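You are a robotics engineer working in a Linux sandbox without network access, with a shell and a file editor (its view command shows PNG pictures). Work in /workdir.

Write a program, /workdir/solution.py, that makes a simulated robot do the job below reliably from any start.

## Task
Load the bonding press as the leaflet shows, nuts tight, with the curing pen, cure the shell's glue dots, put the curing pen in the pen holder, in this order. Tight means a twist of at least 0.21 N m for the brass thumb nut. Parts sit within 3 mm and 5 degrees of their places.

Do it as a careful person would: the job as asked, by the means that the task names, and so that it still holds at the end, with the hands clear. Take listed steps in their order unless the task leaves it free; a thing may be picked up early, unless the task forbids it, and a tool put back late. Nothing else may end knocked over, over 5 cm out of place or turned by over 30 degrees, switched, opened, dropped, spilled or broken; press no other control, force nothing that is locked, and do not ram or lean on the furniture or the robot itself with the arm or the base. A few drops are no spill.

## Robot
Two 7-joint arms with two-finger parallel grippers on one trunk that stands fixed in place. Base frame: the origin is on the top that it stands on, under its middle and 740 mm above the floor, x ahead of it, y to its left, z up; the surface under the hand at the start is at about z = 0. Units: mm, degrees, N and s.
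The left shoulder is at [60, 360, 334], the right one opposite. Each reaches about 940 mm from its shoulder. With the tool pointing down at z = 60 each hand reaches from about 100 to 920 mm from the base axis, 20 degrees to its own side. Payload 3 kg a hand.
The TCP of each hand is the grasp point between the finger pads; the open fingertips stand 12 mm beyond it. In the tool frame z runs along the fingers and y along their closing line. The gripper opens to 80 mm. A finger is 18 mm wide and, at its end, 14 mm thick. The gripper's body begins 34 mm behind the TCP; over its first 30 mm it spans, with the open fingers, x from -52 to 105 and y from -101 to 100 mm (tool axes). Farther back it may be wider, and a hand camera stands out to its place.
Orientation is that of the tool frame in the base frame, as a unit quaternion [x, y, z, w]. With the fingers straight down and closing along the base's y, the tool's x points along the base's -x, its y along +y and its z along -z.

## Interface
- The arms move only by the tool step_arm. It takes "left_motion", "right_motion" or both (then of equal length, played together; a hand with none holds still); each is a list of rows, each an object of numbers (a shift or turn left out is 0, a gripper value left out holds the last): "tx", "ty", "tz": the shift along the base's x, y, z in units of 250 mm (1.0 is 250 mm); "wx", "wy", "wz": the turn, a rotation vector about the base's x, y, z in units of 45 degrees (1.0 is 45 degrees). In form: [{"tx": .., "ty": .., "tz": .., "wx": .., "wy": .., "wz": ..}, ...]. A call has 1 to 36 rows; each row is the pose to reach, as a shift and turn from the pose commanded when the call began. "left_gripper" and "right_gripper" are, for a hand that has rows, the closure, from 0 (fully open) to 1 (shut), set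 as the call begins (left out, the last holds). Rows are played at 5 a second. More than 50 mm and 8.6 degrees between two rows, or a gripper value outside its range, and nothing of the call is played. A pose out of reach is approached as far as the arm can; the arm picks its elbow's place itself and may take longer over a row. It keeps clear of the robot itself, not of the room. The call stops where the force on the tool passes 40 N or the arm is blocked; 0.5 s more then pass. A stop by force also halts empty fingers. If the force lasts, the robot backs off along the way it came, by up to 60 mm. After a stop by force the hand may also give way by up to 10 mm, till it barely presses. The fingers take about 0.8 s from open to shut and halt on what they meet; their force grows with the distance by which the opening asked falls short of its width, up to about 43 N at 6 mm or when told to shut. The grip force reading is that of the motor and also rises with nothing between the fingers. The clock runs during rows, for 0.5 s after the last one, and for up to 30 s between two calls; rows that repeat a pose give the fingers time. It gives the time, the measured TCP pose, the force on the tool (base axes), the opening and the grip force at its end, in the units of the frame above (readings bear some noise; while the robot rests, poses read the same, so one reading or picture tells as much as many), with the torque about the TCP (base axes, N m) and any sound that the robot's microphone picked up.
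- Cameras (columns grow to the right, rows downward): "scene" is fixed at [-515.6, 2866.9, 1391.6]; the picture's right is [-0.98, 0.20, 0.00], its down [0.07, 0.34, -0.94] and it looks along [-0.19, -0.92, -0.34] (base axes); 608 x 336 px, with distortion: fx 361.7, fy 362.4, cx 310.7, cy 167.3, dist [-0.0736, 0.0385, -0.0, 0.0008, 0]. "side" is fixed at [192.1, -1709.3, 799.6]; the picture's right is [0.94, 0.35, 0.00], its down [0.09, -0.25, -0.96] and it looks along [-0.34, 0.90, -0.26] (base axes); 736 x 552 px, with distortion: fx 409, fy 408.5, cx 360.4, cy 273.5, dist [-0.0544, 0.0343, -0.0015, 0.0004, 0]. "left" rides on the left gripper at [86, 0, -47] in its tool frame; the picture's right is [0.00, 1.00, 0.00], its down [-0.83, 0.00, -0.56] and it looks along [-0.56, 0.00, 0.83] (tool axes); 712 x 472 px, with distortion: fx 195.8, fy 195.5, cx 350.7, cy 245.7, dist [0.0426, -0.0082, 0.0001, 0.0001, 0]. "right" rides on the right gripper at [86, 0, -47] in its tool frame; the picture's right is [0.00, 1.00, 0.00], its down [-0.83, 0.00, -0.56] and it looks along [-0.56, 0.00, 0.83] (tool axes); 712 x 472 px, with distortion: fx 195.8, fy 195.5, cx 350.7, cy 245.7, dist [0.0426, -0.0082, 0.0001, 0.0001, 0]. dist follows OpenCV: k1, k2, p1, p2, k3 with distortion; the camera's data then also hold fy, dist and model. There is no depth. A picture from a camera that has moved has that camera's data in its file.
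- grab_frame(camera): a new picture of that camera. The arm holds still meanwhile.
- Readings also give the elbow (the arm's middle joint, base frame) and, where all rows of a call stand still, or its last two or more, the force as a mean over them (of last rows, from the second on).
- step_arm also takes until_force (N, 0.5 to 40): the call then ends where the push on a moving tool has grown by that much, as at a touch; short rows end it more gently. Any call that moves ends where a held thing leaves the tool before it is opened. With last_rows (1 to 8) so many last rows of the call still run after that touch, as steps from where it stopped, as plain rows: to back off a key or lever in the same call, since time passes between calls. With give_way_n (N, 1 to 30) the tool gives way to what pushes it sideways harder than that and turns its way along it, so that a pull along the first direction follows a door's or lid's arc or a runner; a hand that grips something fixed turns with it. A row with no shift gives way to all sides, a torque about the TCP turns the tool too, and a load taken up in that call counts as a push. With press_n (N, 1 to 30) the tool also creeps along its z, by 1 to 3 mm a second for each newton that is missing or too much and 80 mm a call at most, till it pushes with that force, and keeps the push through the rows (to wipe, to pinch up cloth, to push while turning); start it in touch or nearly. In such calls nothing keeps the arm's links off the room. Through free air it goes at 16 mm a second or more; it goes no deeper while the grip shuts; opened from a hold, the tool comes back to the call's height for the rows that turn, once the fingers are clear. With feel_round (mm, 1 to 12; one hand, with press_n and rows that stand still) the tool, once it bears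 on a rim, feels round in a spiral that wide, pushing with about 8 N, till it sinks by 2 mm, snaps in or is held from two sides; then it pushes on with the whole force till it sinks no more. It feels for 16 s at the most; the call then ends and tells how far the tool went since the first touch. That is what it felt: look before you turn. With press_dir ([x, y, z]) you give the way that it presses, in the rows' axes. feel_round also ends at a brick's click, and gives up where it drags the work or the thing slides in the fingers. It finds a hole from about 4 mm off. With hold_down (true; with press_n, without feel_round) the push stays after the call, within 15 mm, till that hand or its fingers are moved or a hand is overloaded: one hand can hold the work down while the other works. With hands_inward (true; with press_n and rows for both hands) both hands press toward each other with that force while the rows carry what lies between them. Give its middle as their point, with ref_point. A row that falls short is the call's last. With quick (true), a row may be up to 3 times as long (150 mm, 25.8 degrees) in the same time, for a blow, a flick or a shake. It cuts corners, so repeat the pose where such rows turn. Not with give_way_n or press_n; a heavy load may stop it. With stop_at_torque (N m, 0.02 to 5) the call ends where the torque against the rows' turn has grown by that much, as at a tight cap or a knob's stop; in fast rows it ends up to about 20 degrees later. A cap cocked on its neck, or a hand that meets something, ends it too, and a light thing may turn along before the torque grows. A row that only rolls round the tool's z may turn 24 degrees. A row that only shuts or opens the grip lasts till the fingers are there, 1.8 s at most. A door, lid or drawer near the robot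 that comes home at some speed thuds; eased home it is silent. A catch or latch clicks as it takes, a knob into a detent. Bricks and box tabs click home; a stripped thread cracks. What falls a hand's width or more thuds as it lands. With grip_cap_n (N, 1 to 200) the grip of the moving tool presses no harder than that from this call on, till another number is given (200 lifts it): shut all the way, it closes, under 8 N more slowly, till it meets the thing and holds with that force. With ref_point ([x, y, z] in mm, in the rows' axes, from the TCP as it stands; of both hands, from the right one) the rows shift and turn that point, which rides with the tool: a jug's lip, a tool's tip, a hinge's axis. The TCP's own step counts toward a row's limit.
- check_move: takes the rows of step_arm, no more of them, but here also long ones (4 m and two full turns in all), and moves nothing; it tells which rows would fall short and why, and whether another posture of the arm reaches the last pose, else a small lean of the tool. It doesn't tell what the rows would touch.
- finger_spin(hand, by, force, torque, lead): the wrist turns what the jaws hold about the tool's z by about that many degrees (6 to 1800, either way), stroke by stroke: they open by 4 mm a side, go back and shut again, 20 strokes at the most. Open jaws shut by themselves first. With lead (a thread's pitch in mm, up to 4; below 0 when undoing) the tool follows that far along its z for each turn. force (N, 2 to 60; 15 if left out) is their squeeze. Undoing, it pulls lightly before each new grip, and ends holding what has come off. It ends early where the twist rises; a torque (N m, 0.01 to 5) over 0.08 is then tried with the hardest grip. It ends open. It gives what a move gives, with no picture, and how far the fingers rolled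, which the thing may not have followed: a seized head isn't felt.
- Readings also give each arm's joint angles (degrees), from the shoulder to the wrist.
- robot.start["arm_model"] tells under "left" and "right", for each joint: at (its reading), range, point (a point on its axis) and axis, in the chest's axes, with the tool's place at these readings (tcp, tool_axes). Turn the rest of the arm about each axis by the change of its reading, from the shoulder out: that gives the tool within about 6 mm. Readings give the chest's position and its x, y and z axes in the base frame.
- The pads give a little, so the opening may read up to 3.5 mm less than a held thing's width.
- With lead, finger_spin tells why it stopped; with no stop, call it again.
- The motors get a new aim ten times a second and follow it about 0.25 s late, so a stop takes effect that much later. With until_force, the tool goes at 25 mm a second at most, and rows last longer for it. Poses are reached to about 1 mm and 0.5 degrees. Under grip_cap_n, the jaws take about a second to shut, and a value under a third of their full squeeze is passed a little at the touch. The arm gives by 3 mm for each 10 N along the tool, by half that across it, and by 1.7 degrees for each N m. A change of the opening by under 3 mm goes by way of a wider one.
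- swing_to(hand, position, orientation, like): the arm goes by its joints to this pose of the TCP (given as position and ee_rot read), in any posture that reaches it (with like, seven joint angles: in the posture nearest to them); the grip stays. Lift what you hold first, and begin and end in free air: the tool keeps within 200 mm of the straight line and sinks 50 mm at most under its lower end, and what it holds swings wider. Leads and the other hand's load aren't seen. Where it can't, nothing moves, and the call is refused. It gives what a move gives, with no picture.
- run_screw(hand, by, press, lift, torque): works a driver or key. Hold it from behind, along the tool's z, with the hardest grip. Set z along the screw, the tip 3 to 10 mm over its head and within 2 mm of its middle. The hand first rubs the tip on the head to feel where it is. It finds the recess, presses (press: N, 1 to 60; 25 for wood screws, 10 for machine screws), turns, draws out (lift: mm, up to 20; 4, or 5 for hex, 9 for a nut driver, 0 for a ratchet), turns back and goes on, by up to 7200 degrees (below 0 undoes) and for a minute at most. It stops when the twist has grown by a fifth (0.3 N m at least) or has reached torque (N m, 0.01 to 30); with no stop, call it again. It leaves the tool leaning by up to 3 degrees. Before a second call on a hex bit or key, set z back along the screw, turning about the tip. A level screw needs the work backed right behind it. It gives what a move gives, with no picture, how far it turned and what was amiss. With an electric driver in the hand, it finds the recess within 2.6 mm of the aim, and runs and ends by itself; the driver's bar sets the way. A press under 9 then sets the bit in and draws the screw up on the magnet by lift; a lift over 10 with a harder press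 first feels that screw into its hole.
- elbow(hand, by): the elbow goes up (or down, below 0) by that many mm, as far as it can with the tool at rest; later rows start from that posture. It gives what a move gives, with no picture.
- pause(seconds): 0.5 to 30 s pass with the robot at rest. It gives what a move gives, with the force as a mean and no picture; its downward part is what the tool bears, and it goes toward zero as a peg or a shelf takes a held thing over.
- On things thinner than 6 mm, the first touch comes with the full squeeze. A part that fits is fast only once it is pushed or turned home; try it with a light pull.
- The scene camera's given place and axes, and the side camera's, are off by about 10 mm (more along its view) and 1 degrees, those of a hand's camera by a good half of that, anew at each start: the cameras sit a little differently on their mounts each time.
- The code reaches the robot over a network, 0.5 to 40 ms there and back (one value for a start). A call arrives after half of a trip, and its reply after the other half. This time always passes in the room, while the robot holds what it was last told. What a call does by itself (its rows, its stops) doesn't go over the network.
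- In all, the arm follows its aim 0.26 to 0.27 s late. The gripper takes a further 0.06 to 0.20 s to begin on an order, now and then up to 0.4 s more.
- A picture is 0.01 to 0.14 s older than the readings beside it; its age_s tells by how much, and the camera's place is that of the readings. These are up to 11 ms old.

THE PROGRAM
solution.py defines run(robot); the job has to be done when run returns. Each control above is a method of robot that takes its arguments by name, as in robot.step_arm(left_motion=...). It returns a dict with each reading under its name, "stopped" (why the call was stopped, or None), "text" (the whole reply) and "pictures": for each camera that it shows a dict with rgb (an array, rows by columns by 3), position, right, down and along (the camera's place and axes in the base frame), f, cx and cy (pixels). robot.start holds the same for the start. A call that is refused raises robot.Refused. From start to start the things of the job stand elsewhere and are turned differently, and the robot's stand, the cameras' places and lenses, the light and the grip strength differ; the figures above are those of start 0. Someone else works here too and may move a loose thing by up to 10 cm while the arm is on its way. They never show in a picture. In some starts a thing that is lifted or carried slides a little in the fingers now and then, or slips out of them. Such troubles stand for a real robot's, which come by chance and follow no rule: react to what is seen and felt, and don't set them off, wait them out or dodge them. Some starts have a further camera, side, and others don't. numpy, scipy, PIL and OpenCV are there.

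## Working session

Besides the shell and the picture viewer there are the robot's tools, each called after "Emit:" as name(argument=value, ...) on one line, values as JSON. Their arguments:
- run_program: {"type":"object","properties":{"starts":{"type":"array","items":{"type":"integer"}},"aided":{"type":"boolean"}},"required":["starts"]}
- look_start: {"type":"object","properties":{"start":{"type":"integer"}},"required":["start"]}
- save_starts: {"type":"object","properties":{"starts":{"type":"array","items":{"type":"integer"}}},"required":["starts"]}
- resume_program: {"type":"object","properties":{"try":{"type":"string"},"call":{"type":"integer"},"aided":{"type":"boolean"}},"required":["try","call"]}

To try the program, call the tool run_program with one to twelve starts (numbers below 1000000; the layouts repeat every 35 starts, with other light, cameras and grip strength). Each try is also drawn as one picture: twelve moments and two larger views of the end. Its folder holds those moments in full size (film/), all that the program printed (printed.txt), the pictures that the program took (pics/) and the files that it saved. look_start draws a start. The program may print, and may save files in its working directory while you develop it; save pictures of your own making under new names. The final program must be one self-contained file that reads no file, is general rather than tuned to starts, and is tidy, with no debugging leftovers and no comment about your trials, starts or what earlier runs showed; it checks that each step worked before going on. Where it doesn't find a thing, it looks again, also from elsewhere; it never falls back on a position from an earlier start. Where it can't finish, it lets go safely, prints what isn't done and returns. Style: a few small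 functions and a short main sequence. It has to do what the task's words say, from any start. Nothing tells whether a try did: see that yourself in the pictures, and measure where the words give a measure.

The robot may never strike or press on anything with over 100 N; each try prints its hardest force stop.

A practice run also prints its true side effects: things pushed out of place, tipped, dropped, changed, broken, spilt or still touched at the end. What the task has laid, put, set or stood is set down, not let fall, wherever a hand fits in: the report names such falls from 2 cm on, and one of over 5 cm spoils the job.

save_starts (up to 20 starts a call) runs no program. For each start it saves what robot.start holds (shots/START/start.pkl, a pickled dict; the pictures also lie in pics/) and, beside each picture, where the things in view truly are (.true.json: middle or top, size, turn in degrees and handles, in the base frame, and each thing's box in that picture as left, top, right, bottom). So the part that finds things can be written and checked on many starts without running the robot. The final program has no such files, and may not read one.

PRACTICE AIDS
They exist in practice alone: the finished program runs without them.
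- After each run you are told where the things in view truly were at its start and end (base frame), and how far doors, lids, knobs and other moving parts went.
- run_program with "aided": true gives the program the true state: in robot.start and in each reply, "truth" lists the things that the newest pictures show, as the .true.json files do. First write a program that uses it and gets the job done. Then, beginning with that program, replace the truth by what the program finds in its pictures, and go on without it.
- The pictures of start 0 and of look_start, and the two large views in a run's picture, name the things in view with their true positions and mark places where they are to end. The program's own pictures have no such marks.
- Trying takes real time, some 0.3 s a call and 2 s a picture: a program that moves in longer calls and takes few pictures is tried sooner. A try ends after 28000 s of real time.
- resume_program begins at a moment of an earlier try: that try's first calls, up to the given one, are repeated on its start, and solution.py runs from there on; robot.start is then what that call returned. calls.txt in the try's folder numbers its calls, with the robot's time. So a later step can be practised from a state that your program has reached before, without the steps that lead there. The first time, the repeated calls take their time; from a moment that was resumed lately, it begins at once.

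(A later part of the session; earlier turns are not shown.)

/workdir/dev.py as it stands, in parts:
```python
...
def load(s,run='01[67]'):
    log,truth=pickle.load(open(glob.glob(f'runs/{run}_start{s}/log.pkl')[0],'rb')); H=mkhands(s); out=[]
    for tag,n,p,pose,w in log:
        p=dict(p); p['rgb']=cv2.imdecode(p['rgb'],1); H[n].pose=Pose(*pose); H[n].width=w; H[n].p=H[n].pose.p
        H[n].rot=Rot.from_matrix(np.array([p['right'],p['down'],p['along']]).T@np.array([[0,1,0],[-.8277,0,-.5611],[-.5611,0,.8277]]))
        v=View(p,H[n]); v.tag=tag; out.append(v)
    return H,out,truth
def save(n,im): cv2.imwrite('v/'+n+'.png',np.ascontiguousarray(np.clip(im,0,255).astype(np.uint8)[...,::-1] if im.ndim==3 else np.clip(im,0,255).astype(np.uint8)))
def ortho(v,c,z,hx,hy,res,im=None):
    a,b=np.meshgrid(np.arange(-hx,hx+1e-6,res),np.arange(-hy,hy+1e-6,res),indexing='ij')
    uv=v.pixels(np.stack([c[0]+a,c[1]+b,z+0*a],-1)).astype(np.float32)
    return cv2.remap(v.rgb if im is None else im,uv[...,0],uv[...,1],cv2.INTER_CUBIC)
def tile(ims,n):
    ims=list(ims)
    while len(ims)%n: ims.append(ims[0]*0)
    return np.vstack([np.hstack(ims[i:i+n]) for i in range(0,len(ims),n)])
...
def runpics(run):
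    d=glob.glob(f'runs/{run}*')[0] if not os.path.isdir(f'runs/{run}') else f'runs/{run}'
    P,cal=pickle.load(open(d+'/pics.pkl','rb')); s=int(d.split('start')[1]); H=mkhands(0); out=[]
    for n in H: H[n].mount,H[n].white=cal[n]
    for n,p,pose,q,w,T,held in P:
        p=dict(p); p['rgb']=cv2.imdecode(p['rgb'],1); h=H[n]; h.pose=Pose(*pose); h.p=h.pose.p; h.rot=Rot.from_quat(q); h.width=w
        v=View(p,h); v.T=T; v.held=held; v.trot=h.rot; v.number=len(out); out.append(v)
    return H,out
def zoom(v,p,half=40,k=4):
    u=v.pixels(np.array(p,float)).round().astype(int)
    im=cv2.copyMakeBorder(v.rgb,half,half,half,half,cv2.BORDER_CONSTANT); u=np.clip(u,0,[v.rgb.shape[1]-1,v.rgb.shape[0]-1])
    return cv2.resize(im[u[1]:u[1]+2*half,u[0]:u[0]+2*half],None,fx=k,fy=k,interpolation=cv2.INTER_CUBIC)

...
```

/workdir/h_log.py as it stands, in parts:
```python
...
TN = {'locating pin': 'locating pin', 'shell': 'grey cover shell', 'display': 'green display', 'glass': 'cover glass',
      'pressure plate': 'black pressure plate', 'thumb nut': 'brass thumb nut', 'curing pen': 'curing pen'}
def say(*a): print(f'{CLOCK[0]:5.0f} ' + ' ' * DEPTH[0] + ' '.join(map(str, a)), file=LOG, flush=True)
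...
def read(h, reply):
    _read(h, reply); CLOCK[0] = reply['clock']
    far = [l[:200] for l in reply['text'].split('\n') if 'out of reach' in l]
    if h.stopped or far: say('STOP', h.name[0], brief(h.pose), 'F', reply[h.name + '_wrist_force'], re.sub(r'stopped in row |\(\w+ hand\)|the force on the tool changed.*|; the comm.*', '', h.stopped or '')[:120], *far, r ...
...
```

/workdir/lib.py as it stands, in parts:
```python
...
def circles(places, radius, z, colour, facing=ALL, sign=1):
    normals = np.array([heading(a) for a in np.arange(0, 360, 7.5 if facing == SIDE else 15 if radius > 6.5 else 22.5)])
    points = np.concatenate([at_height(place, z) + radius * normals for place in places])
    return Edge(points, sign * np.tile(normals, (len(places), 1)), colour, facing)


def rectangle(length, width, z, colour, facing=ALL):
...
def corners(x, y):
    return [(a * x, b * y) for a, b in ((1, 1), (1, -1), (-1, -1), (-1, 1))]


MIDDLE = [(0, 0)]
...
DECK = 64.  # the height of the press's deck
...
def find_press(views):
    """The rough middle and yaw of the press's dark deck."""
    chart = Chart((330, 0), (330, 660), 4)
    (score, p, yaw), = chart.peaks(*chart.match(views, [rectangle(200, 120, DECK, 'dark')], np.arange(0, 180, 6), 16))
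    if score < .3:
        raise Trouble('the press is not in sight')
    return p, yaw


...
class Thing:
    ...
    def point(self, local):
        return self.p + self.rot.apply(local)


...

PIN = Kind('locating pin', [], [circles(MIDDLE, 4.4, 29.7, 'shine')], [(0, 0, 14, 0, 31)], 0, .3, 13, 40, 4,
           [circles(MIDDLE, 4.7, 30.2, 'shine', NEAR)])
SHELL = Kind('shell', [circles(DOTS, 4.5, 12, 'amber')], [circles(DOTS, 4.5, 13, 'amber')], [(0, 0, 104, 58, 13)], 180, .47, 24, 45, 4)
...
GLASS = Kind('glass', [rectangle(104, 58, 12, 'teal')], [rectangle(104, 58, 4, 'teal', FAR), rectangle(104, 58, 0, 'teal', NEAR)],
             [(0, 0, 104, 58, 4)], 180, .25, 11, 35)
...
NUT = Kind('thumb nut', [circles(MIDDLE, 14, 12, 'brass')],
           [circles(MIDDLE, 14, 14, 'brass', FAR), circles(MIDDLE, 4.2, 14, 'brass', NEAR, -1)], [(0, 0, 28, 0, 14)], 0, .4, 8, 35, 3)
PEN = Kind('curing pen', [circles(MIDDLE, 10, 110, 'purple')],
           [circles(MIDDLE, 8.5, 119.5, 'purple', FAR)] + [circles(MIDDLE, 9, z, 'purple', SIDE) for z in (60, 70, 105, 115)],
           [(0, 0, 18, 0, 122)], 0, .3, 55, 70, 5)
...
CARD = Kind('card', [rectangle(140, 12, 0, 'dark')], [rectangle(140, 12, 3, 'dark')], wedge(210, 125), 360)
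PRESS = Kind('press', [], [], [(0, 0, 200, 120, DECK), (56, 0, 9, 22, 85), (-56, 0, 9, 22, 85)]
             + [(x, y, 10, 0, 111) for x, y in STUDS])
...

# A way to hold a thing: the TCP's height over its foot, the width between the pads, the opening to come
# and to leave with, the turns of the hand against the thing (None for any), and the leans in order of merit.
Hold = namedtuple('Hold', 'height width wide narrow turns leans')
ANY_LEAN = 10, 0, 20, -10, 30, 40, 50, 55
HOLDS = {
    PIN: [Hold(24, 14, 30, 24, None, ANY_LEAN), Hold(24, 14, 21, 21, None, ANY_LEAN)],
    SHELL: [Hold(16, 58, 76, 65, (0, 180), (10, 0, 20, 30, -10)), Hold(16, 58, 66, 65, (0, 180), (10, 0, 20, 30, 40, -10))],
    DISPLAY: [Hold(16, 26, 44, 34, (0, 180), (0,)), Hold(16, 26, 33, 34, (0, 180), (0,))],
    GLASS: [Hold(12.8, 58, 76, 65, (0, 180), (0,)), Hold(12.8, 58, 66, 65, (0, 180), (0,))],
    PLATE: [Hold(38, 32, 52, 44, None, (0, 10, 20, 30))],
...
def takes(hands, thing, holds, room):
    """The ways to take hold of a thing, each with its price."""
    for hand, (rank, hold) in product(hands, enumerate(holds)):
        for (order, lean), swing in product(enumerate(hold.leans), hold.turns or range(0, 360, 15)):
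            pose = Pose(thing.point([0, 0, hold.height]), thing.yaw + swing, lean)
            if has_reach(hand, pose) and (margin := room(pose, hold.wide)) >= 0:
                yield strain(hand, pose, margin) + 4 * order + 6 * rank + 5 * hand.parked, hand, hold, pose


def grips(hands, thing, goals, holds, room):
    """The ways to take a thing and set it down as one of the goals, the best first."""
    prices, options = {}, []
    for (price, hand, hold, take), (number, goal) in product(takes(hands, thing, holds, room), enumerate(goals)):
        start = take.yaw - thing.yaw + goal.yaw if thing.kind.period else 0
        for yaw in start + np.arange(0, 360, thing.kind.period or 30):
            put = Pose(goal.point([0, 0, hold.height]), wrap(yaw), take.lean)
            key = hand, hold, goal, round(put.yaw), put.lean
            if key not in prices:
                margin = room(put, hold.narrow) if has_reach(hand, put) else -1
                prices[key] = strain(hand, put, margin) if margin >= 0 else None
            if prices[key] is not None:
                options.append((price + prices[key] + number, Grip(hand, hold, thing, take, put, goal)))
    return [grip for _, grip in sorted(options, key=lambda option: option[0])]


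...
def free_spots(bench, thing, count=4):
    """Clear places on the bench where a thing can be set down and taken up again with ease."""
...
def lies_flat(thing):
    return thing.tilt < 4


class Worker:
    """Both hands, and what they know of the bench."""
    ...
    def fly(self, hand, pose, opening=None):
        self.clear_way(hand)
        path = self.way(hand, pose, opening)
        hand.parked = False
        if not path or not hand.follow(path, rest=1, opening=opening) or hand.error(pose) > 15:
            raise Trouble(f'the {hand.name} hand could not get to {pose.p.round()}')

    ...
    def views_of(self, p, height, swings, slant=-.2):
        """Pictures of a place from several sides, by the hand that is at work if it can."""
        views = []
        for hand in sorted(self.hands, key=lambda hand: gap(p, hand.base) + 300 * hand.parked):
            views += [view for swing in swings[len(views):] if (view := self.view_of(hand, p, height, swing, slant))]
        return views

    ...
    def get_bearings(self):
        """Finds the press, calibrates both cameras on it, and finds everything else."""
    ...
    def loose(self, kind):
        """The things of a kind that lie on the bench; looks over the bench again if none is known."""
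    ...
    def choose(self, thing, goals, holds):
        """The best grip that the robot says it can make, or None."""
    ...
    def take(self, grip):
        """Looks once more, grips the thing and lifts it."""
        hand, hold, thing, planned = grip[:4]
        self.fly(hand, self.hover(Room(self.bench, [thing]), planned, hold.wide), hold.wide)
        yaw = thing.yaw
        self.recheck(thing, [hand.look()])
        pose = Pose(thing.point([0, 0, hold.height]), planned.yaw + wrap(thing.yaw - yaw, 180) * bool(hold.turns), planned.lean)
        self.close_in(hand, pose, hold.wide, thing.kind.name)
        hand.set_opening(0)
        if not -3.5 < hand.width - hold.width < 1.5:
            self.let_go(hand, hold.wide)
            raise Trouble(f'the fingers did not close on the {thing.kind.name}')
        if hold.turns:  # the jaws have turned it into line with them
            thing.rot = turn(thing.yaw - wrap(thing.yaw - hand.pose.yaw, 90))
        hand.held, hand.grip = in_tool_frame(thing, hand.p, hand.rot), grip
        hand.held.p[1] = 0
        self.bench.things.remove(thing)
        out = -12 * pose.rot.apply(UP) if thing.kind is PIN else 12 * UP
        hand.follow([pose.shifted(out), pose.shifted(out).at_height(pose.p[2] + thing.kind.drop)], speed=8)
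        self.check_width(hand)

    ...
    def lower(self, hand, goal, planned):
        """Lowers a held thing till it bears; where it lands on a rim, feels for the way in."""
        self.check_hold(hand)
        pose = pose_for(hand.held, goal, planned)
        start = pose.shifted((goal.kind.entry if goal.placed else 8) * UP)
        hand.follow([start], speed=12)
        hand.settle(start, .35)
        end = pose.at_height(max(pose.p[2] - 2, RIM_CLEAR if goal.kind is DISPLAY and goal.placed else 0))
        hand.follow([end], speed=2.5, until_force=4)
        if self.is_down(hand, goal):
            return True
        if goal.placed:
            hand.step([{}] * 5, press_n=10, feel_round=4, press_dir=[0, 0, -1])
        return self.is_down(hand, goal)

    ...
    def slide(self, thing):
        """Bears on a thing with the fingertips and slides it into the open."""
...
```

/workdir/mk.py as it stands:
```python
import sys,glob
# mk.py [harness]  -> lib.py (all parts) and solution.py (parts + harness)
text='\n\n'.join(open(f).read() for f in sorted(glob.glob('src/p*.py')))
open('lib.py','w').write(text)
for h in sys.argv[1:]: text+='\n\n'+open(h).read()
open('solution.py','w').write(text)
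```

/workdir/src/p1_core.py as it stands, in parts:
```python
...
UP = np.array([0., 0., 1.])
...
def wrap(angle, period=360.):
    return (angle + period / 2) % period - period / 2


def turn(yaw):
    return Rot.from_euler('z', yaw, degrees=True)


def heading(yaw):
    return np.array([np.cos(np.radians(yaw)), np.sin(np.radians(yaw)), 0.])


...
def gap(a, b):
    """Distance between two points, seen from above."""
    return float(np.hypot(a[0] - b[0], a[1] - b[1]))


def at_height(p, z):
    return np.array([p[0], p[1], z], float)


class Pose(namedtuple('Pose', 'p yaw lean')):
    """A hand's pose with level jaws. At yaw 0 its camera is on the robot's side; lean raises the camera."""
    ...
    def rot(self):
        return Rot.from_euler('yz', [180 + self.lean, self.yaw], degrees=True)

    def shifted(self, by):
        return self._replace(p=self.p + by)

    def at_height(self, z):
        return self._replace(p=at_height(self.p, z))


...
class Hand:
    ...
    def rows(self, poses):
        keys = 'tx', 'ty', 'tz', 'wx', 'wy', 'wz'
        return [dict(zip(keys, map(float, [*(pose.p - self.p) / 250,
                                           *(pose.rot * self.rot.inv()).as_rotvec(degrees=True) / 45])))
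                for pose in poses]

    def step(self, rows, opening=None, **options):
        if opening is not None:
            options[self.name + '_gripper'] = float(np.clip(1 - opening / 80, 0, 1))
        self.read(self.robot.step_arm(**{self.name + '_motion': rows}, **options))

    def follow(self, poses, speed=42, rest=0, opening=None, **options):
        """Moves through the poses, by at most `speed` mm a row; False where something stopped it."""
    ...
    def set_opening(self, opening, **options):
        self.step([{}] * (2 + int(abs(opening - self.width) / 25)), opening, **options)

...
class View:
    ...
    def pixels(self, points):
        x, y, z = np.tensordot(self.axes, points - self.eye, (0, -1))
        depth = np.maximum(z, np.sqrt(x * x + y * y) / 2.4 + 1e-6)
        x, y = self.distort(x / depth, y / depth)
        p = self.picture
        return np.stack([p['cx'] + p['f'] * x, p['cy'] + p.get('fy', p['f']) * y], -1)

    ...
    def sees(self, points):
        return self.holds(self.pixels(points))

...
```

View /workdir/v/a.png

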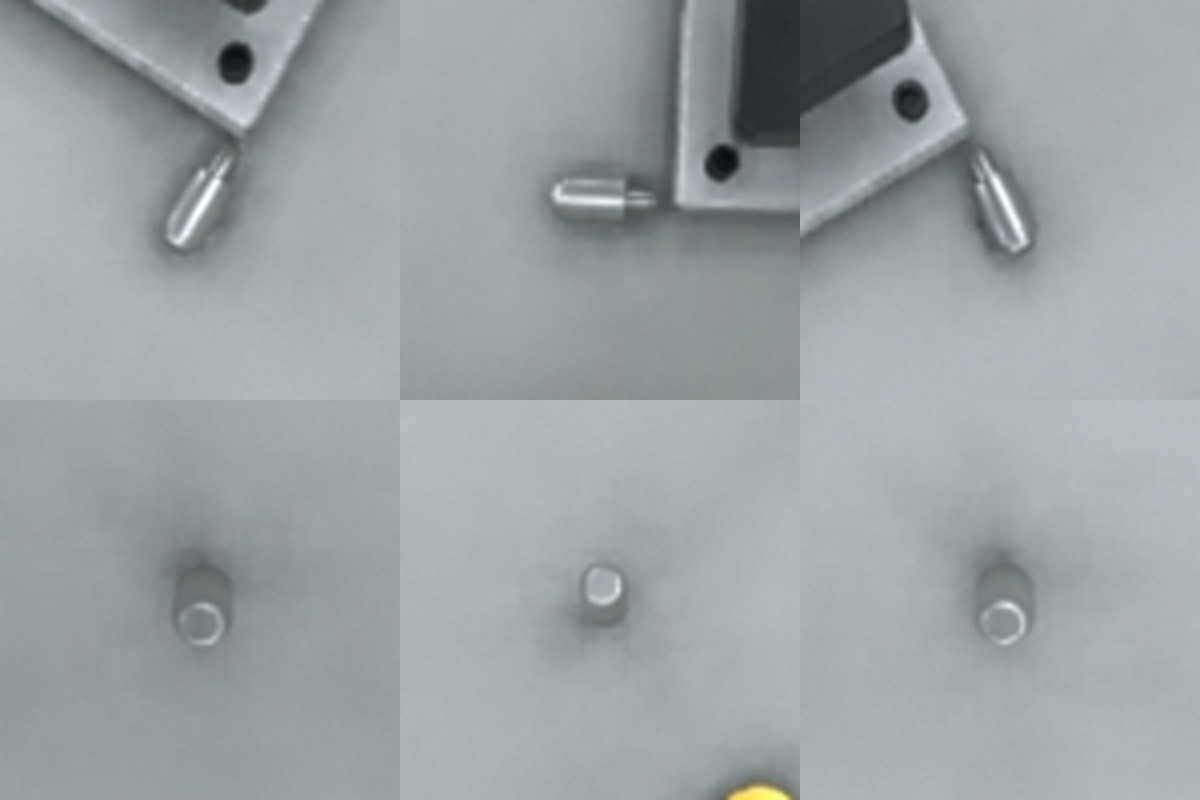

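View /workdir/v/b.png

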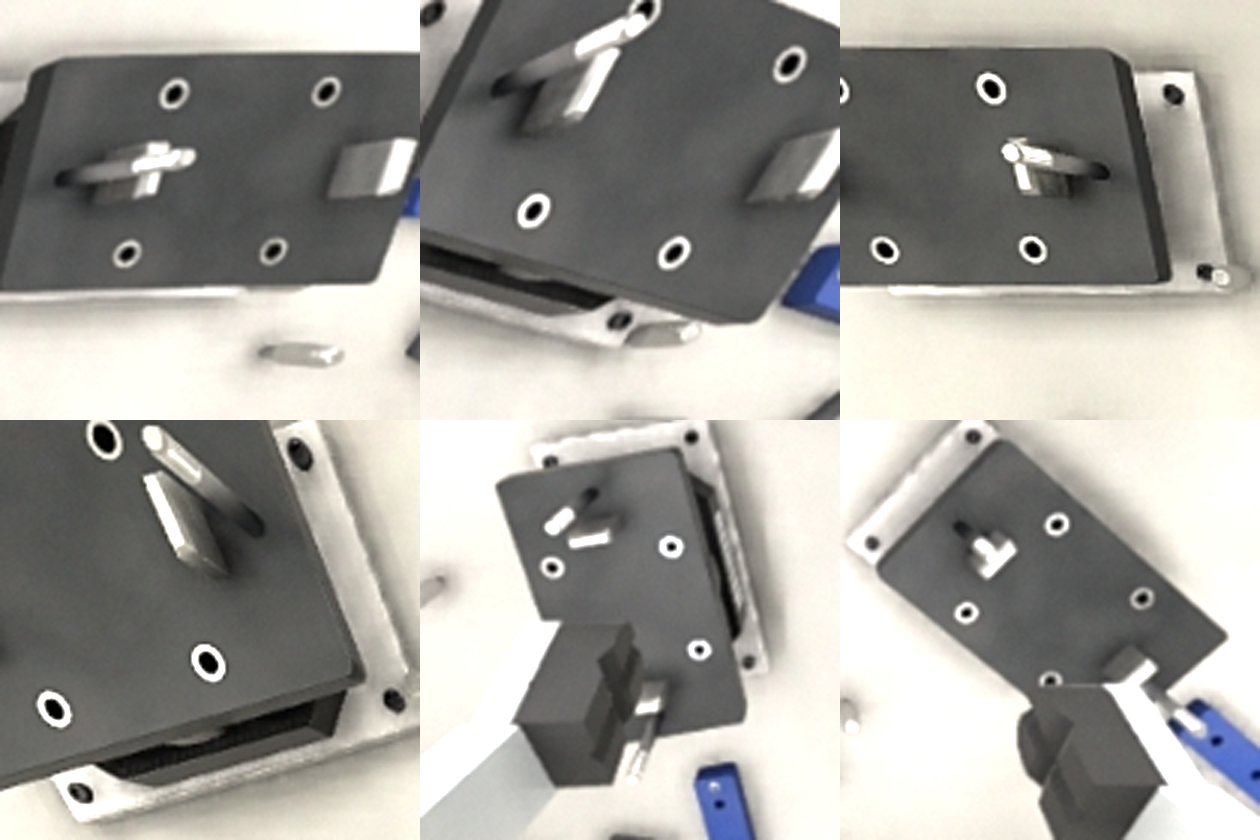

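```bash
cd /workdir && python - <<E
from dev import *
def box(v,im,u0,k,c,lx,ly,z0,z1,col):
    for z in (z0,z1):
        P=[np.array([c[0]+a,c[1]+b,z]) for a,b in corners(lx/2,ly/2)]
        for a,b in zip(P,P[1:]+P[:1]):
            for u in (v.pixels(np.linspace(a,b,25))-u0+.5)*k: cv2.circle(im,tuple(int(x) for x in u),1,col,-1)
ims=[]
H,V=runpics('020_start2'); H,V1=runpics('021_start1')
for v,c in [(V[22],(274.9,-49.7)),(V[26],(274.9,-49.7)),(V[51],(274.9,-49.7)),(V1[25],(275.2,50.7)),(V1[35],(275.2,50.7)),(V1[29],(275.2,50.7))]:
    d=at_height(v.eye,0)-at_height(c,0); p=at_height(c,25)+np.clip(d,[-55,-90,0],[55,90,0]); half,k=110,2
    im=(zoom(v,p,half,k)/255)**.5*290; u0=np.clip(v.pixels(p).round(),0,[711,471])-half
    box(v,im,u0,k,c,120,200,54,64,(255,0,0)); box(v,im,u0,k,c,125,200,0,7,(0,160,0)); box(v,im,u0,k,c,100,160,7,22,(0,0,255))
    ims.append(im)
save('a',tile(ims,3))
E
```

```text
<stdin>:11: RuntimeWarning: invalid value encountered in sqrt
/workdir/dev.py:15: RuntimeWarning: invalid value encountered in cast
  def save(n,im): cv2.imwrite('v/'+n+'.png',np.ascontiguousarray(np.clip(im,0,255).astype(np.uint8)[...,::-1] if im.ndim==3 else np.clip(im,0,255).astype(np.uint8)))
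```

View /workdir/v/a.png

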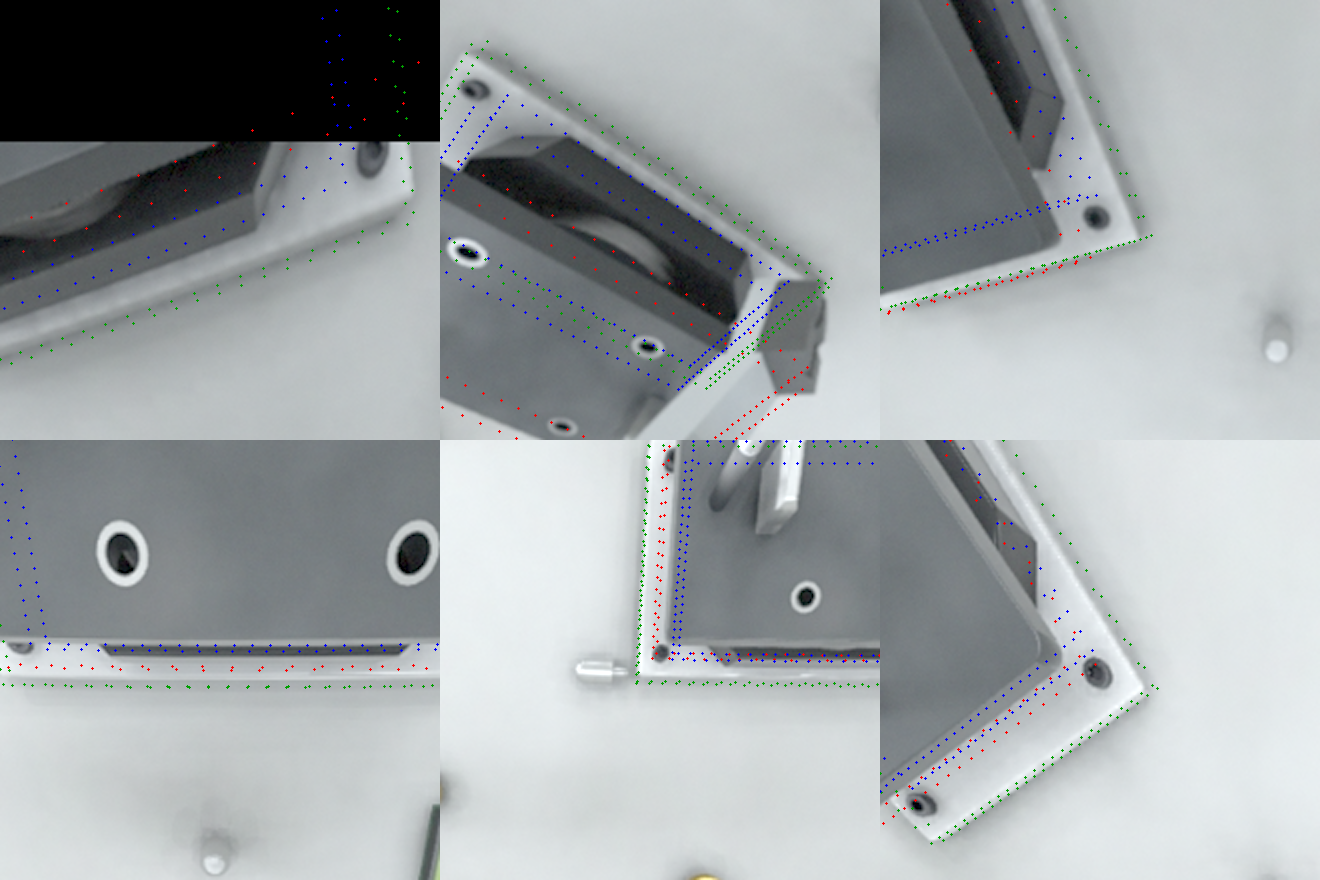

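```bash
cd /workdir && python - <<E
from dev import *
H,V=runpics('021_start1'); c=np.array([275.2,50.7,0])
vs=[v for v in V[:23] if v.sees(c+64*UP) and gap(v.eye,c)<200]
ims=[(np.clip(ortho(v,c,64,75,115,.5),0,255)/255)**.6*280 for v in vs[:4]]
for im in ims:
    for x in range(-70,71,10):
        for y in range(-110,111,10): cv2.circle(im,(2*(y+115),2*(x+75)),1,(255,0,0) if x%50 or y%50 else (0,0,255),-1)
ims2=[(np.clip(ortho(v,c,z,75,115,.5),0,255)/255)**.6*280 for v,z in ((V[35],7),(V[36],7))]
for im in ims2:
    for x in range(-70,71,10):
        for y in range(-110,111,10): cv2.circle(im,(2*(y+115),2*(x+75)),1,(255,0,0) if x%50 or y%50 else (0,0,255),-1)
save('a',tile(ims+ims2,2))
E
```

```text
(no output)
```

View /workdir/v/a.png

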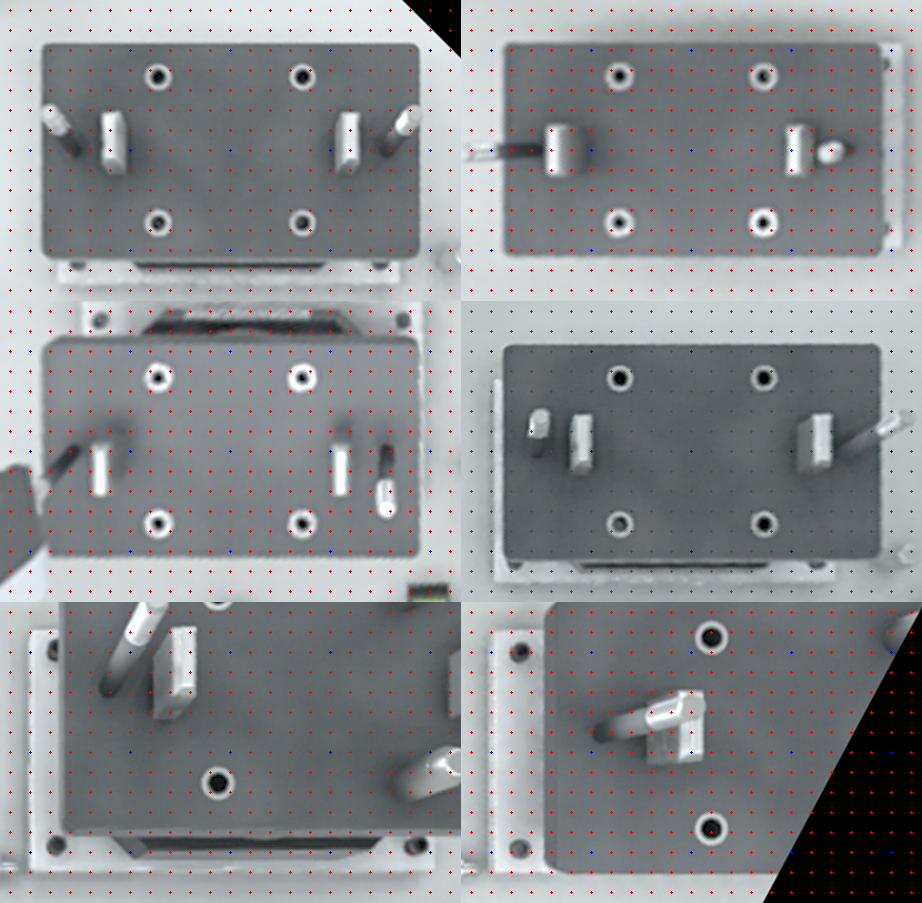

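```bash
cd /workdir && python - <<'E'
def sub(f,*pairs):
    s=open(f).read()
    for a,b in pairs:
        assert a in s,(f,a); s=s.replace(a,b)
    open(f,'w').write(s)
open('ed.py','w').write('''def sub(f,*pairs):
    import glob
    f=glob.glob(f'/workdir/src/{f}*')[0] if len(f)==2 else f
    s=open(f).read()
    for a,b in pairs:
        assert a in s,(f,a); s=s.replace(a,b)
    open(f,'w').write(s)
''')
from ed import sub
sub('p2',("rectangle(200, 120, DECK, 'dark')","rectangle(188, 106, DECK, 'dark')"))
sub('p3',("[(0, 0, 200, 120, DECK), (56","[(0, 0, 200, 120, 8), (0, 0, 188, 106, DECK), (56"),
 ("[circles(MIDDLE, 4.4, 29.7, 'shine')]","[circles(MIDDLE, r, 30, 'shine') for r in (4.4, 5.1)]"))
sub('p4',("""# A way to hold a thing: the TCP's height over its foot, the width between the pads, the opening to come
# and to leave with, the turns of the hand against the thing (None for any), and the leans in order of merit.
Hold = namedtuple('Hold', 'height width wide narrow turns leans')
""",'''class Hold(namedtuple('Hold', 'height width wide narrow turns leans ahead', defaults=[0])):
    """A way to hold a thing: the TCP's height over its foot, the width between the pads, the openings to come and
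    to leave with, the hand's turns against it (None for any), the leans by merit, and how far it is ahead of the TCP."""

    def pose(self, thing, yaw, lean):
        return Pose(thing.point([0, 0, self.height]) + self.ahead * heading(yaw), wrap(yaw), lean)


'''),("Hold(24, 14, 21, 21, None, ANY_LEAN)]","Hold(24, 14, 21, 21, None, ANY_LEAN), Hold(24, 14, 21, 21, None, (30, 40, 50, 55), 6)]"),
("pose = Pose(thing.point([0, 0, hold.height]), thing.yaw + swing, lean)","pose = hold.pose(thing, thing.yaw + swing, lean)"),
("put = Pose(goal.point([0, 0, hold.height]), wrap(yaw), take.lean)","put = hold.pose(goal, yaw, take.lean)"))
sub('p5',("pose = Pose(thing.point([0, 0, hold.height]), planned.yaw + wrap(thing.yaw - yaw, 180) * bool(hold.turns), planned.lean)","pose = hold.pose(thing, planned.yaw + wrap(thing.yaw - yaw, 180) * bool(hold.turns), planned.lean)"),
("""        out = -12 * pose.rot.apply(UP) if thing.kind is PIN else 12 * UP
        hand.follow([pose.shifted(out), pose.shifted(out).at_height(pose.p[2] + thing.kind.drop)], speed=8)
""","""        hand.follow([pose.shifted(thing.kind.drop * UP)], speed=8)
"""),("max(pose.p[2] - 2, RIM","max(pose.p[2] - 6, RIM"))
E
python mk.py h_log.py
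```

```text
(no output)
```

Emit:
run_program(starts=[5], aided=true)

```text
start 5: the program ran to its end; ended at 326 s after 207 calls; force stops 0; side effects: none; picture: runs/022_start5/film.png
truly, at the start (base frame, mm): locating pin middle [370.0, 189.0, 16.0], turned 91.0 degrees; locating pin middle [431.0, 37.0, 16.0], turned 81.0 degrees; locating pin middle [475.0, 56.0, 16.0], turned 115.0 degrees; locating pin middle [326.0, 157.0, 16.0], turned -51.0 degrees; grey cover shell middle [365.0, 337.0, 7.0], turned 68.0 degrees; green display middle [537.0, 350.0, 5.0], turned -67.0 degrees; cover glass middle [455.0, 330.0, 16.0], turned -90.0 degrees; black pressure plate middle [168.0, -137.0, 23.0], turned -11.0 degrees; brass thumb nut middle [209.0, -299.0, 7.0], turned -7.0 degrees; brass thumb nut middle [492.0, -345.0, 7.0], turned -51.0 degrees; curing pen middle [390.0, -320.0, 67.0], turned -90.0 degrees; pen holder top [390.0, -320.0, 6.0], turned -90.0 degrees; leaflet middle [635.0, 72.0, 133.0], turned -98.0 degrees
truly, at the end (base frame, mm): locating pin middle [238.0, 86.0, 70.0], turned -178.0 degrees; locating pin middle [384.0, 49.0, 7.0], turned 72.0 degrees; locating pin middle [475.0, 56.0, 16.0], turned 115.0 degrees; locating pin middle [411.0, -45.0, 16.0], turned -111.0 degrees; grey cover shell middle [365.0, 337.0, 7.0], turned 68.0 degrees; green display middle [537.0, 350.0, 5.0], turned -67.0 degrees; cover glass middle [455.0, 330.0, 16.0], turned -90.0 degrees; black pressure plate middle [168.0, -137.0, 23.0], turned -11.0 degrees; brass thumb nut middle [209.0, -299.0, 7.0], turned -7.0 degrees; brass thumb nut middle [492.0, -345.0, 7.0], turned -51.0 degrees; curing pen middle [390.0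, -320.0, 67.0], turned -90.0 degrees; pen holder top [390.0, -320.0, 6.0], turned -90.0 degrees
trying again: the left hand could not get to [311.  86. 118.]
trying again: the fingers did not close on the locating pin
trying again: the locating pin is not where it was
trying again: the fingers did not close on the locating pin
trying again: the locating pin is not where it was
not done: no hand can get at a locating pin
```

```bash
cd /workdir && ./lg 022_start5 "load_part" 170
```

```text
   89 load_part <pin [238.3  85.9  54. ]>
   89  choose <pin [325.2 157.7   0. ] s0.78 m0.36> [<pin [238.3  85.9  54. ]>] [  ]
   89  choose <pin [325.2 157.7   0. ] s0.78 m0.36> [<pin [410.  -45.1   0. ]> <pin [410.  114.9   0. ]> <pin [ 370.  -115.1    0. ]> <pin [470.  154.9   0. ]>] [  ]
  125   -> [r w21 (325.2,163.7,24.0 y90 l30)->(415.2,-42.1,24.0 y30 l30)] 
  136    ->  <pin [325.4 156.5   0. ] s0.78 m0.36>TRUE[326.0, 157.0, 16.0] y-51.0 t0 z[0.0, 31.0]
  148   ->  width 12.9
  151  lower right <pin [410.  -45.1   0. ]> (415.2,-42.1,24.0 y30 l30)
  151    -> 41.17 #23 w12.9 held [-6.5  0.  24.4] centre [410.7 -45.   56.7] TRUE[412.0, -45.0, 57.0] y-111.0 t0 z[41.0, 72.0]
  158   STOP r (416.1,-41.7,24.2 y30 l30) F [0.7, 1.3, 0.6] 6 :  
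  158   -> True (416.1,-41.7,24.2 y30 l30) F[0.7, 1.3, 0.6]
  161  choose <pin [369.8 188.6   0. ] s0.98 m0.69> [<pin [238.3  85.9  54. ]>] [  ]
  161   -> [r w30 (369.8,188.6,24.0 y90 l10)->(238.3,85.9,78.0 y-180 l10)] 
  168    ->  <pin [369.7 188.1   0. ] s0.98 m0.69>TRUE[370.0, 189.0, 16.0] y91.0 t0 z[0.0, 31.0]
  180   ->  width 13.1
  185  lower right <pin [238.3  85.9  54. ]> (238.3,85.9,78.0 y-180 l10)
  185    -> 94.11 #25 w13.1 held [-3.9  0.  22.9] centre [238.   84.8 109.6] TRUE[237.0, 85.0, 110.0] y-179.0 t1 z[94.0, 125.0]
  192   STOP r (238.7,85.9,77.9 y-180 l10) F [0.6, -0.2, 0.7] 7 :  
  192   -> True (238.7,85.9,77.9 y-180 l10) F[0.6, -0.2, 0.7]
  195  is_seated <pin [238.3  85.9  54. ]> #26
  195   -> True [[0.5 0.  0. ] 0.00 0.97]TRUE[238.0, 86.0, 70.0] y-178.0 t0 z[54.0, 85.0]
  195 load_part <pin [311.3  85.9  54. ]>
  195  choose <pin [429.7  36.2   0. ] s0.99 m0.69> [<pin [311.3  85.9  54. ]>] [  ]
  208   -> [l w30 (429.7,36.2,24.0 y-15 l10)->(311.3,85.9,78.0 y-60 l10)] 
  215    ->  <pin [429.7  36.    0. ] s0.99 m0.69>TRUE[431.0, 37.0, 16.0] y81.0 t0 z[0.0, 31.0]
  226   ->  width 12.8
  228  STOP l (330.1,75.5,118.2 y-53 l10) F [-0.2, 0.1, -0.2] 10 : the held thing left the tool 
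  228  !! load_part the left hand could not get to [311.  86. 118.]
  230 find_near locating pin [330.1  75.5 118.2]
  239   -> [<pin [382.1  49.4   0. ] s0.45 m0.38>] 
  239 load_part <pin [311.3  85.9  54. ]>
  239  choose <pin [382.1  49.4   0. ] s0.45 m0.00> [<pin [311.3  85.9  54. ]>] [  ]
  239   -> [l w30 (382.1,49.4,24.0 y-15 l10)->(311.3,85.9,78.0 y-60 l10)] 
  247    ->  <pin [382.1  49.4   0. ] s0.45 m0.00>TRUE[385.0, 52.0, 7.0] y73.0 t90 z[0.0, 14.0]
  263   !! take the fingers did not close on the locating pin
  263  !! load_part the fingers did not close on the locating pin
  263 load_part <pin [311.3  85.9  54. ]>
  263  choose <pin [382.1  49.4   0. ] s0.45 m0.00> [<pin [311.3  85.9  54. ]>] [  ]
  263   -> [l w30 (382.1,49.4,24.0 y-15 l10)->(311.3,85.9,78.0 y-60 l10)] 
  267    find_near locating pin [382.1  49.4   0. ]
  277      -> [<pin [337.9 133.4   0. ] s0.36 m0.45>] 
  277    !! recheck the locating pin is not where it was
  277   !! take the locating pin is not where it was
  277  !! load_part the locating pin is not where it was
  277 load_part <pin [311.3  85.9  54. ]>
  277  choose <pin [337.9 133.4   0. ] s0.36 m0.00> [<pin [311.3  85.9  54. ]>] [  ]
  277  choose <pin [337.9 133.4   0. ] s0.36 m0.00> [<pin [410.  104.9   0. ]> <pin [ 370.  -115.1    0. ]> <pin [460.  154.9   0. ]> <pin [ 430.  -155.1    0. ]>] [  ]
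  277   -> [l w21 (343.9,133.4,24.0 y0 l40)->(370.0,-121.1,24.0 y-90 l40)] 
  285    ->  <pin [337.9 133.4   0. ] s0.36 m0.00>TRUE[384.0, 49.0, 7.0] y72.0 t90 z[-1.0, 15.0]
  301   !! take the fingers did not close on the locating pin
  301  !! load_part the fingers did not close on the locating pin
  301 load_part <pin [311.3  85.9  54. ]>
  301  choose <pin [337.9 133.4   0. ] s0.36 m0.00> [<pin [311.3  85.9  54. ]>] [  ]
  301  choose <pin [337.9 133.4   0. ] s0.36 m0.00> [<pin [410.  104.9   0. ]> <pin [ 370.  -115.1    0. ]> <pin [460.  154.9   0. ]> <pin [ 430.  -155.1    0. ]>] [  ]
  301   -> [l w21 (343.9,133.4,24.0 y0 l40)->(370.0,-121.1,24.0 y-90 l40)] 
  306    find_near locating pin [337.9 133.4   0. ]
  317      -> [<pin [279.4 227.9   0. ] s0.35 m0.62>] 
  317    !! recheck the locating pin is not where it was
  317   !! take the locating pin is not where it was
  317  !! load_part the locating pin is not where it was
  317 load_part <pin [311.3  85.9  54. ]>
  317  choose <pin [279.4 227.9   0. ] s0.35 m0.00> [<pin [311.3  85.9  54. ]>] [  ]
  317  choose <pin [279.4 227.9   0. ] s0.35 m0.00> [<pin [410.  104.9   0. ]> <pin [ 370.  -115.1    0. ]> <pin [460.  154.9   0. ]> <pin [ 430.  -155.1    0. ]>] [  ]
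  317  !! load_part no hand can get at a locating pin
  326 END 281
```

```bash
cd /workdir && cat > h_drop.py <<'E'
def _run(robot):
    w = Worker(robot); w.get_bearings()
    pickle.dump(([(t.kind.name, t.p, t.rot.as_quat()) for t in w.bench.fixed], w.bench.low), open('bench.pkl', 'wb'))
    out = []
    for thing in sorted(w.bench.things, key=lambda t: t.kind is not PIN):
        try:
            kind = thing.kind
            if kind is GLASS and not lies_flat(thing) or kind is NUT and any(o[0] == NUT.name for o in out): continue
            if kind is GLASS: w.slide(thing); thing, = w.loose(GLASS)
            grip = w.choose(thing, free_spots(w.bench, thing), HOLDS[kind])
            if not grip: continue
            h = grip.hand; w.take(grip)
            end = grip.put.shifted((90 if kind is not PEN else 60) * UP); d = heading(np.random.uniform(0, 360)) * 25
            w.fly(h, end.shifted(-3 * d))
            h.step(h.rows([end.shifted((k - 2) * d) for k in range(5)]), 60); h.held = None
            h.read(robot.pause(seconds=1.5))
            known = [(t.kind.name, t.p, t.rot.as_quat()) for t in w.bench.things]
            vs = w.views_of(grip.goal.p, 250, (0, 60, -60) if kind in (PIN, PEN) else (0,))
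            ts = [t for t in TRUTH if t['name'] == TN[kind.name] and all(gap(t['centre'], k[1]) > 5 for k in known)]
            if not ts: say('LOST', kind.name); continue
            t = min(ts, key=lambda t: gap(t['centre'], grip.goal.p)); c = np.array(t['centre'])
            say('DROPPED', kind.name, grip.goal.p, t['centre'], t['yaw'], t['tilt'], t['foot_top_z'])
            w.bench.things.append(Thing(PEN if False else kind if kind is not PEN else SHELL, at_height(c, 0), turn(t['yaw']), placed=True))
            cs = w.views_of(at_height(c, 0), 150, (40,), .5) + w.views_of(at_height(c, 0), 150, (-40,)) if kind in (PIN, PEN) else []
            out.append((kind.name, t, grip.goal.p, [v.number for v in vs], [v.number for v in cs], known))
        except (Trouble, GiveUp) as e:
            say('trouble', e)
            for h in w.hands:
                if h.held: h.held = None; h.set_opening(80)
    pickle.dump(out, open('drops.pkl', 'wb'))
E
python mk.py h_log.py h_drop.py
```

```text
(no output)
```

Emit:
run_program(starts=[10,14,17], aided=true)

```text
start 10: the program ran to its end; ended at 543 s after 346 calls; force stops 0; side effects: none; picture: runs/023_start10/film.png
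truly, at the start (base frame, mm): locating pin middle [478.0, 37.0, 16.0], turned -69.0 degrees; locating pin middle [424.0, 123.0, 16.0], turned -156.0 degrees; locating pin middle [532.0, 324.0, 16.0], turned 7.0 degrees; locating pin middle [317.0, -97.0, 16.0], turned 103.0 degrees; grey cover shell middle [226.0, 200.0, 7.0], turned -4.0 degrees; green display middle [343.0, 223.0, 5.0], turned 27.0 degrees; cover glass middle [385.0, 325.0, 2.0], turned -73.0 degrees; black pressure plate middle [198.0, -228.0, 23.0], turned -75.0 degrees; brass thumb nut middle [375.0, -146.0, 7.0], turned 84.0 degrees; brass thumb nut middle [436.0, -74.0, 7.0], turned 44.0 degrees; curing pen middle [390.0, -320.0, 67.0], turned -90.0 degrees; pen holder top [390.0, -320.0, 6.0], turned -90.0 degrees; leaflet middle [611.0, 70.0, 133.0], turned -87.0 degrees
truly, at the end (base frame, mm): locating pin middle [336.0, -167.0, 7.0], turned -173.0 degrees; locating pin middle [294.0, -135.0, 7.0], turned 153.0 degrees; locating pin middle [484.0, -185.0, 7.0], turned 75.0 degrees; locating pin middle [467.0, -34.0, 16.0], turned 178.0 degrees; grey cover shell middle [226.0, 200.0, 7.0], turned -4.0 degrees; green display middle [371.0, -44.0, 5.0], turned 180.0 degrees; cover glass middle [373.0, -208.0, 2.0], turned -106.0 degrees; black pressure plate middle [229.0, -191.0, 23.0], turned 0.0 degrees; brass thumb nut middle [459.0, -107.0, 7.0], turned 99.0 degrees; brass thumb nut middle [436.0, -74.0, 7.0], turned 44.0 degrees; curing pen middle [455.0, 141.0, 9.0], turned -123.0 degrees; pen holder top [390.0, -320.0, 6.0], turned -90.0 degrees; leaflet middle [611.0, 70.0, 133.0], turned -87.0 degrees

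start 14: the program ran to its end; ended at 464 s after 318 calls; force stops 0; side effects: curing pen was let fall 5 cm into its place; picture: runs/023_start14/film.png
truly, at the start (base frame, mm): locating pin middle [417.0, 117.0, 16.0], turned 18.0 degrees; locating pin middle [460.0, 133.0, 16.0], turned -57.0 degrees; grey cover shell middle [375.0, 345.0, 7.0], turned -2.0 degrees; green display middle [444.0, 17.0, 5.0], turned 61.0 degrees; cover glass middle [362.0, 260.0, 2.0], turned -105.0 degrees; black pressure plate middle [293.0, -261.0, 23.0], turned 151.0 degrees; brass thumb nut middle [490.0, -164.0, 7.0], turned -10.0 degrees; brass thumb nut middle [460.0, -312.0, 7.0], turned -50.0 degrees; curing pen middle [390.0, -420.0, 67.0], turned -90.0 degrees; pen holder top [390.0, -420.0, 6.0], turned -90.0 degrees; leaflet middle [643.0, -80.0, 133.0], turned -92.0 degrees
truly, at the end (base frame, mm): locating pin middle [302.0, 74.0, 7.0], turned -72.0 degrees; locating pin middle [428.0, -174.0, 7.0], turned -103.0 degrees; locating pin middle [460.0, 79.0, 16.0], turned 25.0 degrees; grey cover shell middle [375.0, 345.0, 7.0], turned -2.0 degrees; green display middle [359.0, 170.0, 5.0], turned 104.0 degrees; black pressure plate middle [248.0, -210.0, 23.0], turned 179.0 degrees; brass thumb nut middle [490.0, -164.0, 7.0], turned -10.0 degrees; brass thumb nut middle [416.0, -212.0, 7.0], turned -49.0 degrees; curing pen middle [476.0, -96.0, 61.0], turned -33.0 degrees; pen holder top [390.0, -420.0, 6.0], turned -90.0 degrees; leaflet middle [643.0, -80.0, 133.0], turned -92.0 degrees

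start 17: the program ran to its end; ended at 419 s after 270 calls; force stops 0; side effects: bp pen was dropped, not set down; curing pen was let fall 10 cm into its place; picture: runs/023_start17/film.png
truly, at the start (base frame, mm): locating pin middle [541.0, 298.0, 16.0], turned 152.0 degrees; locating pin middle [385.0, -60.0, 16.0], turned -152.0 degrees; grey cover shell middle [354.0, 315.0, 7.0], turned -31.0 degrees; green display middle [178.0, 106.0, 5.0], turned -39.0 degrees; cover glass middle [356.0, 133.0, 2.0], turned -82.0 degrees; black pressure plate middle [410.0, -246.0, 23.0], turned -71.0 degrees; brass thumb nut middle [462.0, 5.0, 7.0], turned -62.0 degrees; brass thumb nut middle [473.0, -388.0, 7.0], turned 90.0 degrees; curing pen middle [390.0, -420.0, 67.0], turned -90.0 degrees; pen holder top [390.0, -420.0, 6.0], turned -90.0 degrees; leaflet middle [642.0, -35.0, 133.0], turned -96.0 degrees
truly, at the end (base frame, mm): locating pin middle [96.0, 210.0, 16.0], turned 109.0 degrees; locating pin middle [459.0, 145.0, 7.0], turned 164.0 degrees; grey cover shell middle [416.0, 397.0, 7.0], turned 0.0 degrees; green display middle [178.0, 106.0, 5.0], turned -39.0 degrees; cover glass middle [395.0, 166.0, 2.0], turned -88.0 degrees; black pressure plate middle [320.0, -253.0, 23.0], turned -90.0 degrees; brass thumb nut middle [462.0, 5.0, 7.0], turned -62.0 degrees; curing pen middle [444.0, -65.0, 9.0], turned -117.0 degrees; pen holder top [390.0, -420.0, 6.0], turned -90.0 degrees; leaflet middle [642.0, -35.0, 133.0], turned -96.0 degrees
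```

```bash
cd /workdir; grep -h "DROPPED\|LOST\|trouble\|left the\|END" runs/023*/log.txt | cut -c1-150; python - <<E
from dev import *
ims=[];pens=[]
for s in (10,14,17):
    H,V=runpics(f'023_start{s}')
    for name,t,g,vs,cs,known in pickle.load(open(f'runs/023_start{s}/drops.pkl','rb')):
        if name==PIN.name and t['tilt']>45: ims+= ([zoom(V[k],t['centre'],32,3) for k in vs+cs]+[np.zeros((192,192,3))]*5)[:5]
        if name==PEN.name: pens+=[zoom(V[k],t['centre'],100,2) for k in (vs+cs)[2:5]]
save('a',tile(ims,5)*1.2); save('b',tile(pens,3))
E
```

```text
  144 DROPPED locating pin [ 300.  -184.9    0. ] [294.0, -135.0, 7.0] 153.0 90 [-3.0, 17.0]
  190 DROPPED locating pin [410.    5.1   0. ] [467.0, -34.0, 16.0] 178.0 0 [0.0, 31.0]
  245 DROPPED locating pin [420.   35.1   0. ] [418.0, 65.0, 7.0] -166.0 90 [-2.0, 16.0]
  304 DROPPED locating pin [ 450.  -184.9    0. ] [484.0, -185.0, 7.0] 75.0 90 [-2.0, 16.0]
  354 DROPPED curing pen [420.  155.1   0. ] [366.0, 118.0, 61.0] -46.0 0 [0.0, 122.0]
  405 DROPPED pressure plate [ 280.  -224.9    0. ] [229.0, -191.0, 23.0] 0.0 0 [0.0, 45.0]
  436 DROPPED display [400.   -4.9   0. ] [371.0, -44.0, 5.0] 180.0 0 [0.0, 9.0]
  462 DROPPED thumb nut [ 400.  -154.9    0. ] [459.0, -107.0, 7.0] 99.0 0 [0.0, 14.0]
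  543 DROPPED glass [ 400.  -174.9    0. ] [373.0, -208.0, 2.0] -106.0 0 [0.0, 4.0]
  543 END 424
  144 DROPPED locating pin [ 400.  -174.9    0. ] [428.0, -174.0, 7.0] -103.0 90 [-3.0, 17.0]
  192 DROPPED locating pin [390.  105.1   0. ] [302.0, 74.0, 7.0] -72.0 90 [-3.0, 17.0]
  238 DROPPED locating pin [390.  105.1   0. ] [460.0, 79.0, 16.0] 25.0 0 [0.0, 31.0]
  298 DROPPED locating pin [520.  335.1   0. ] [516.0, 271.0, 7.0] -129.0 90 [-2.0, 17.0]
  347 DROPPED curing pen [420.  -84.9   0. ] [476.0, -96.0, 61.0] -33.0 0 [0.0, 122.0]
  410 DROPPED pressure plate [ 280.  -274.9    0. ] [248.0, -210.0, 23.0] 179.0 0 [0.0, 45.0]
  436 DROPPED display [380.  115.1   0. ] [359.0, 170.0, 5.0] 104.0 0 [0.0, 9.0]
  464 DROPPED thumb nut [ 450.  -254.9    0. ] [416.0, -212.0, 7.0] -49.0 0 [0.0, 14.0]
  464 trouble no hand can get at the glass
  464 END 389
  130 trouble the left hand could not get to [ 207. -207.  114.]
  174 DROPPED locating pin [470.   95.1   0. ] [459.0, 145.0, 7.0] 164.0 90 [-3.0, 17.0]
  202 trouble the locating pin is not where it was
  248 DROPPED curing pen [420.  -74.9   0. ] [444.0, -65.0, 9.0] -117.0 90 [-3.0, 21.0]
  287 DROPPED pressure plate [ 380.  -254.9    0. ] [320.0, -253.0, 23.0] -90.0 0 [0.0, 45.0]
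  322 DROPPED shell [370.  355.1   0. ] [416.0, 397.0, 7.0] 0.0 0 [0.0, 13.0]
  355 DROPPED thumb nut [ 440.  -284.9    0. ] [459.0, -245.0, 7.0] 135.0 0 [0.0, 14.0]
  419 DROPPED glass [380.  115.1   0. ] [395.0, 166.0, 2.0] -88.0 0 [0.0, 4.0]
  419 END 345
```

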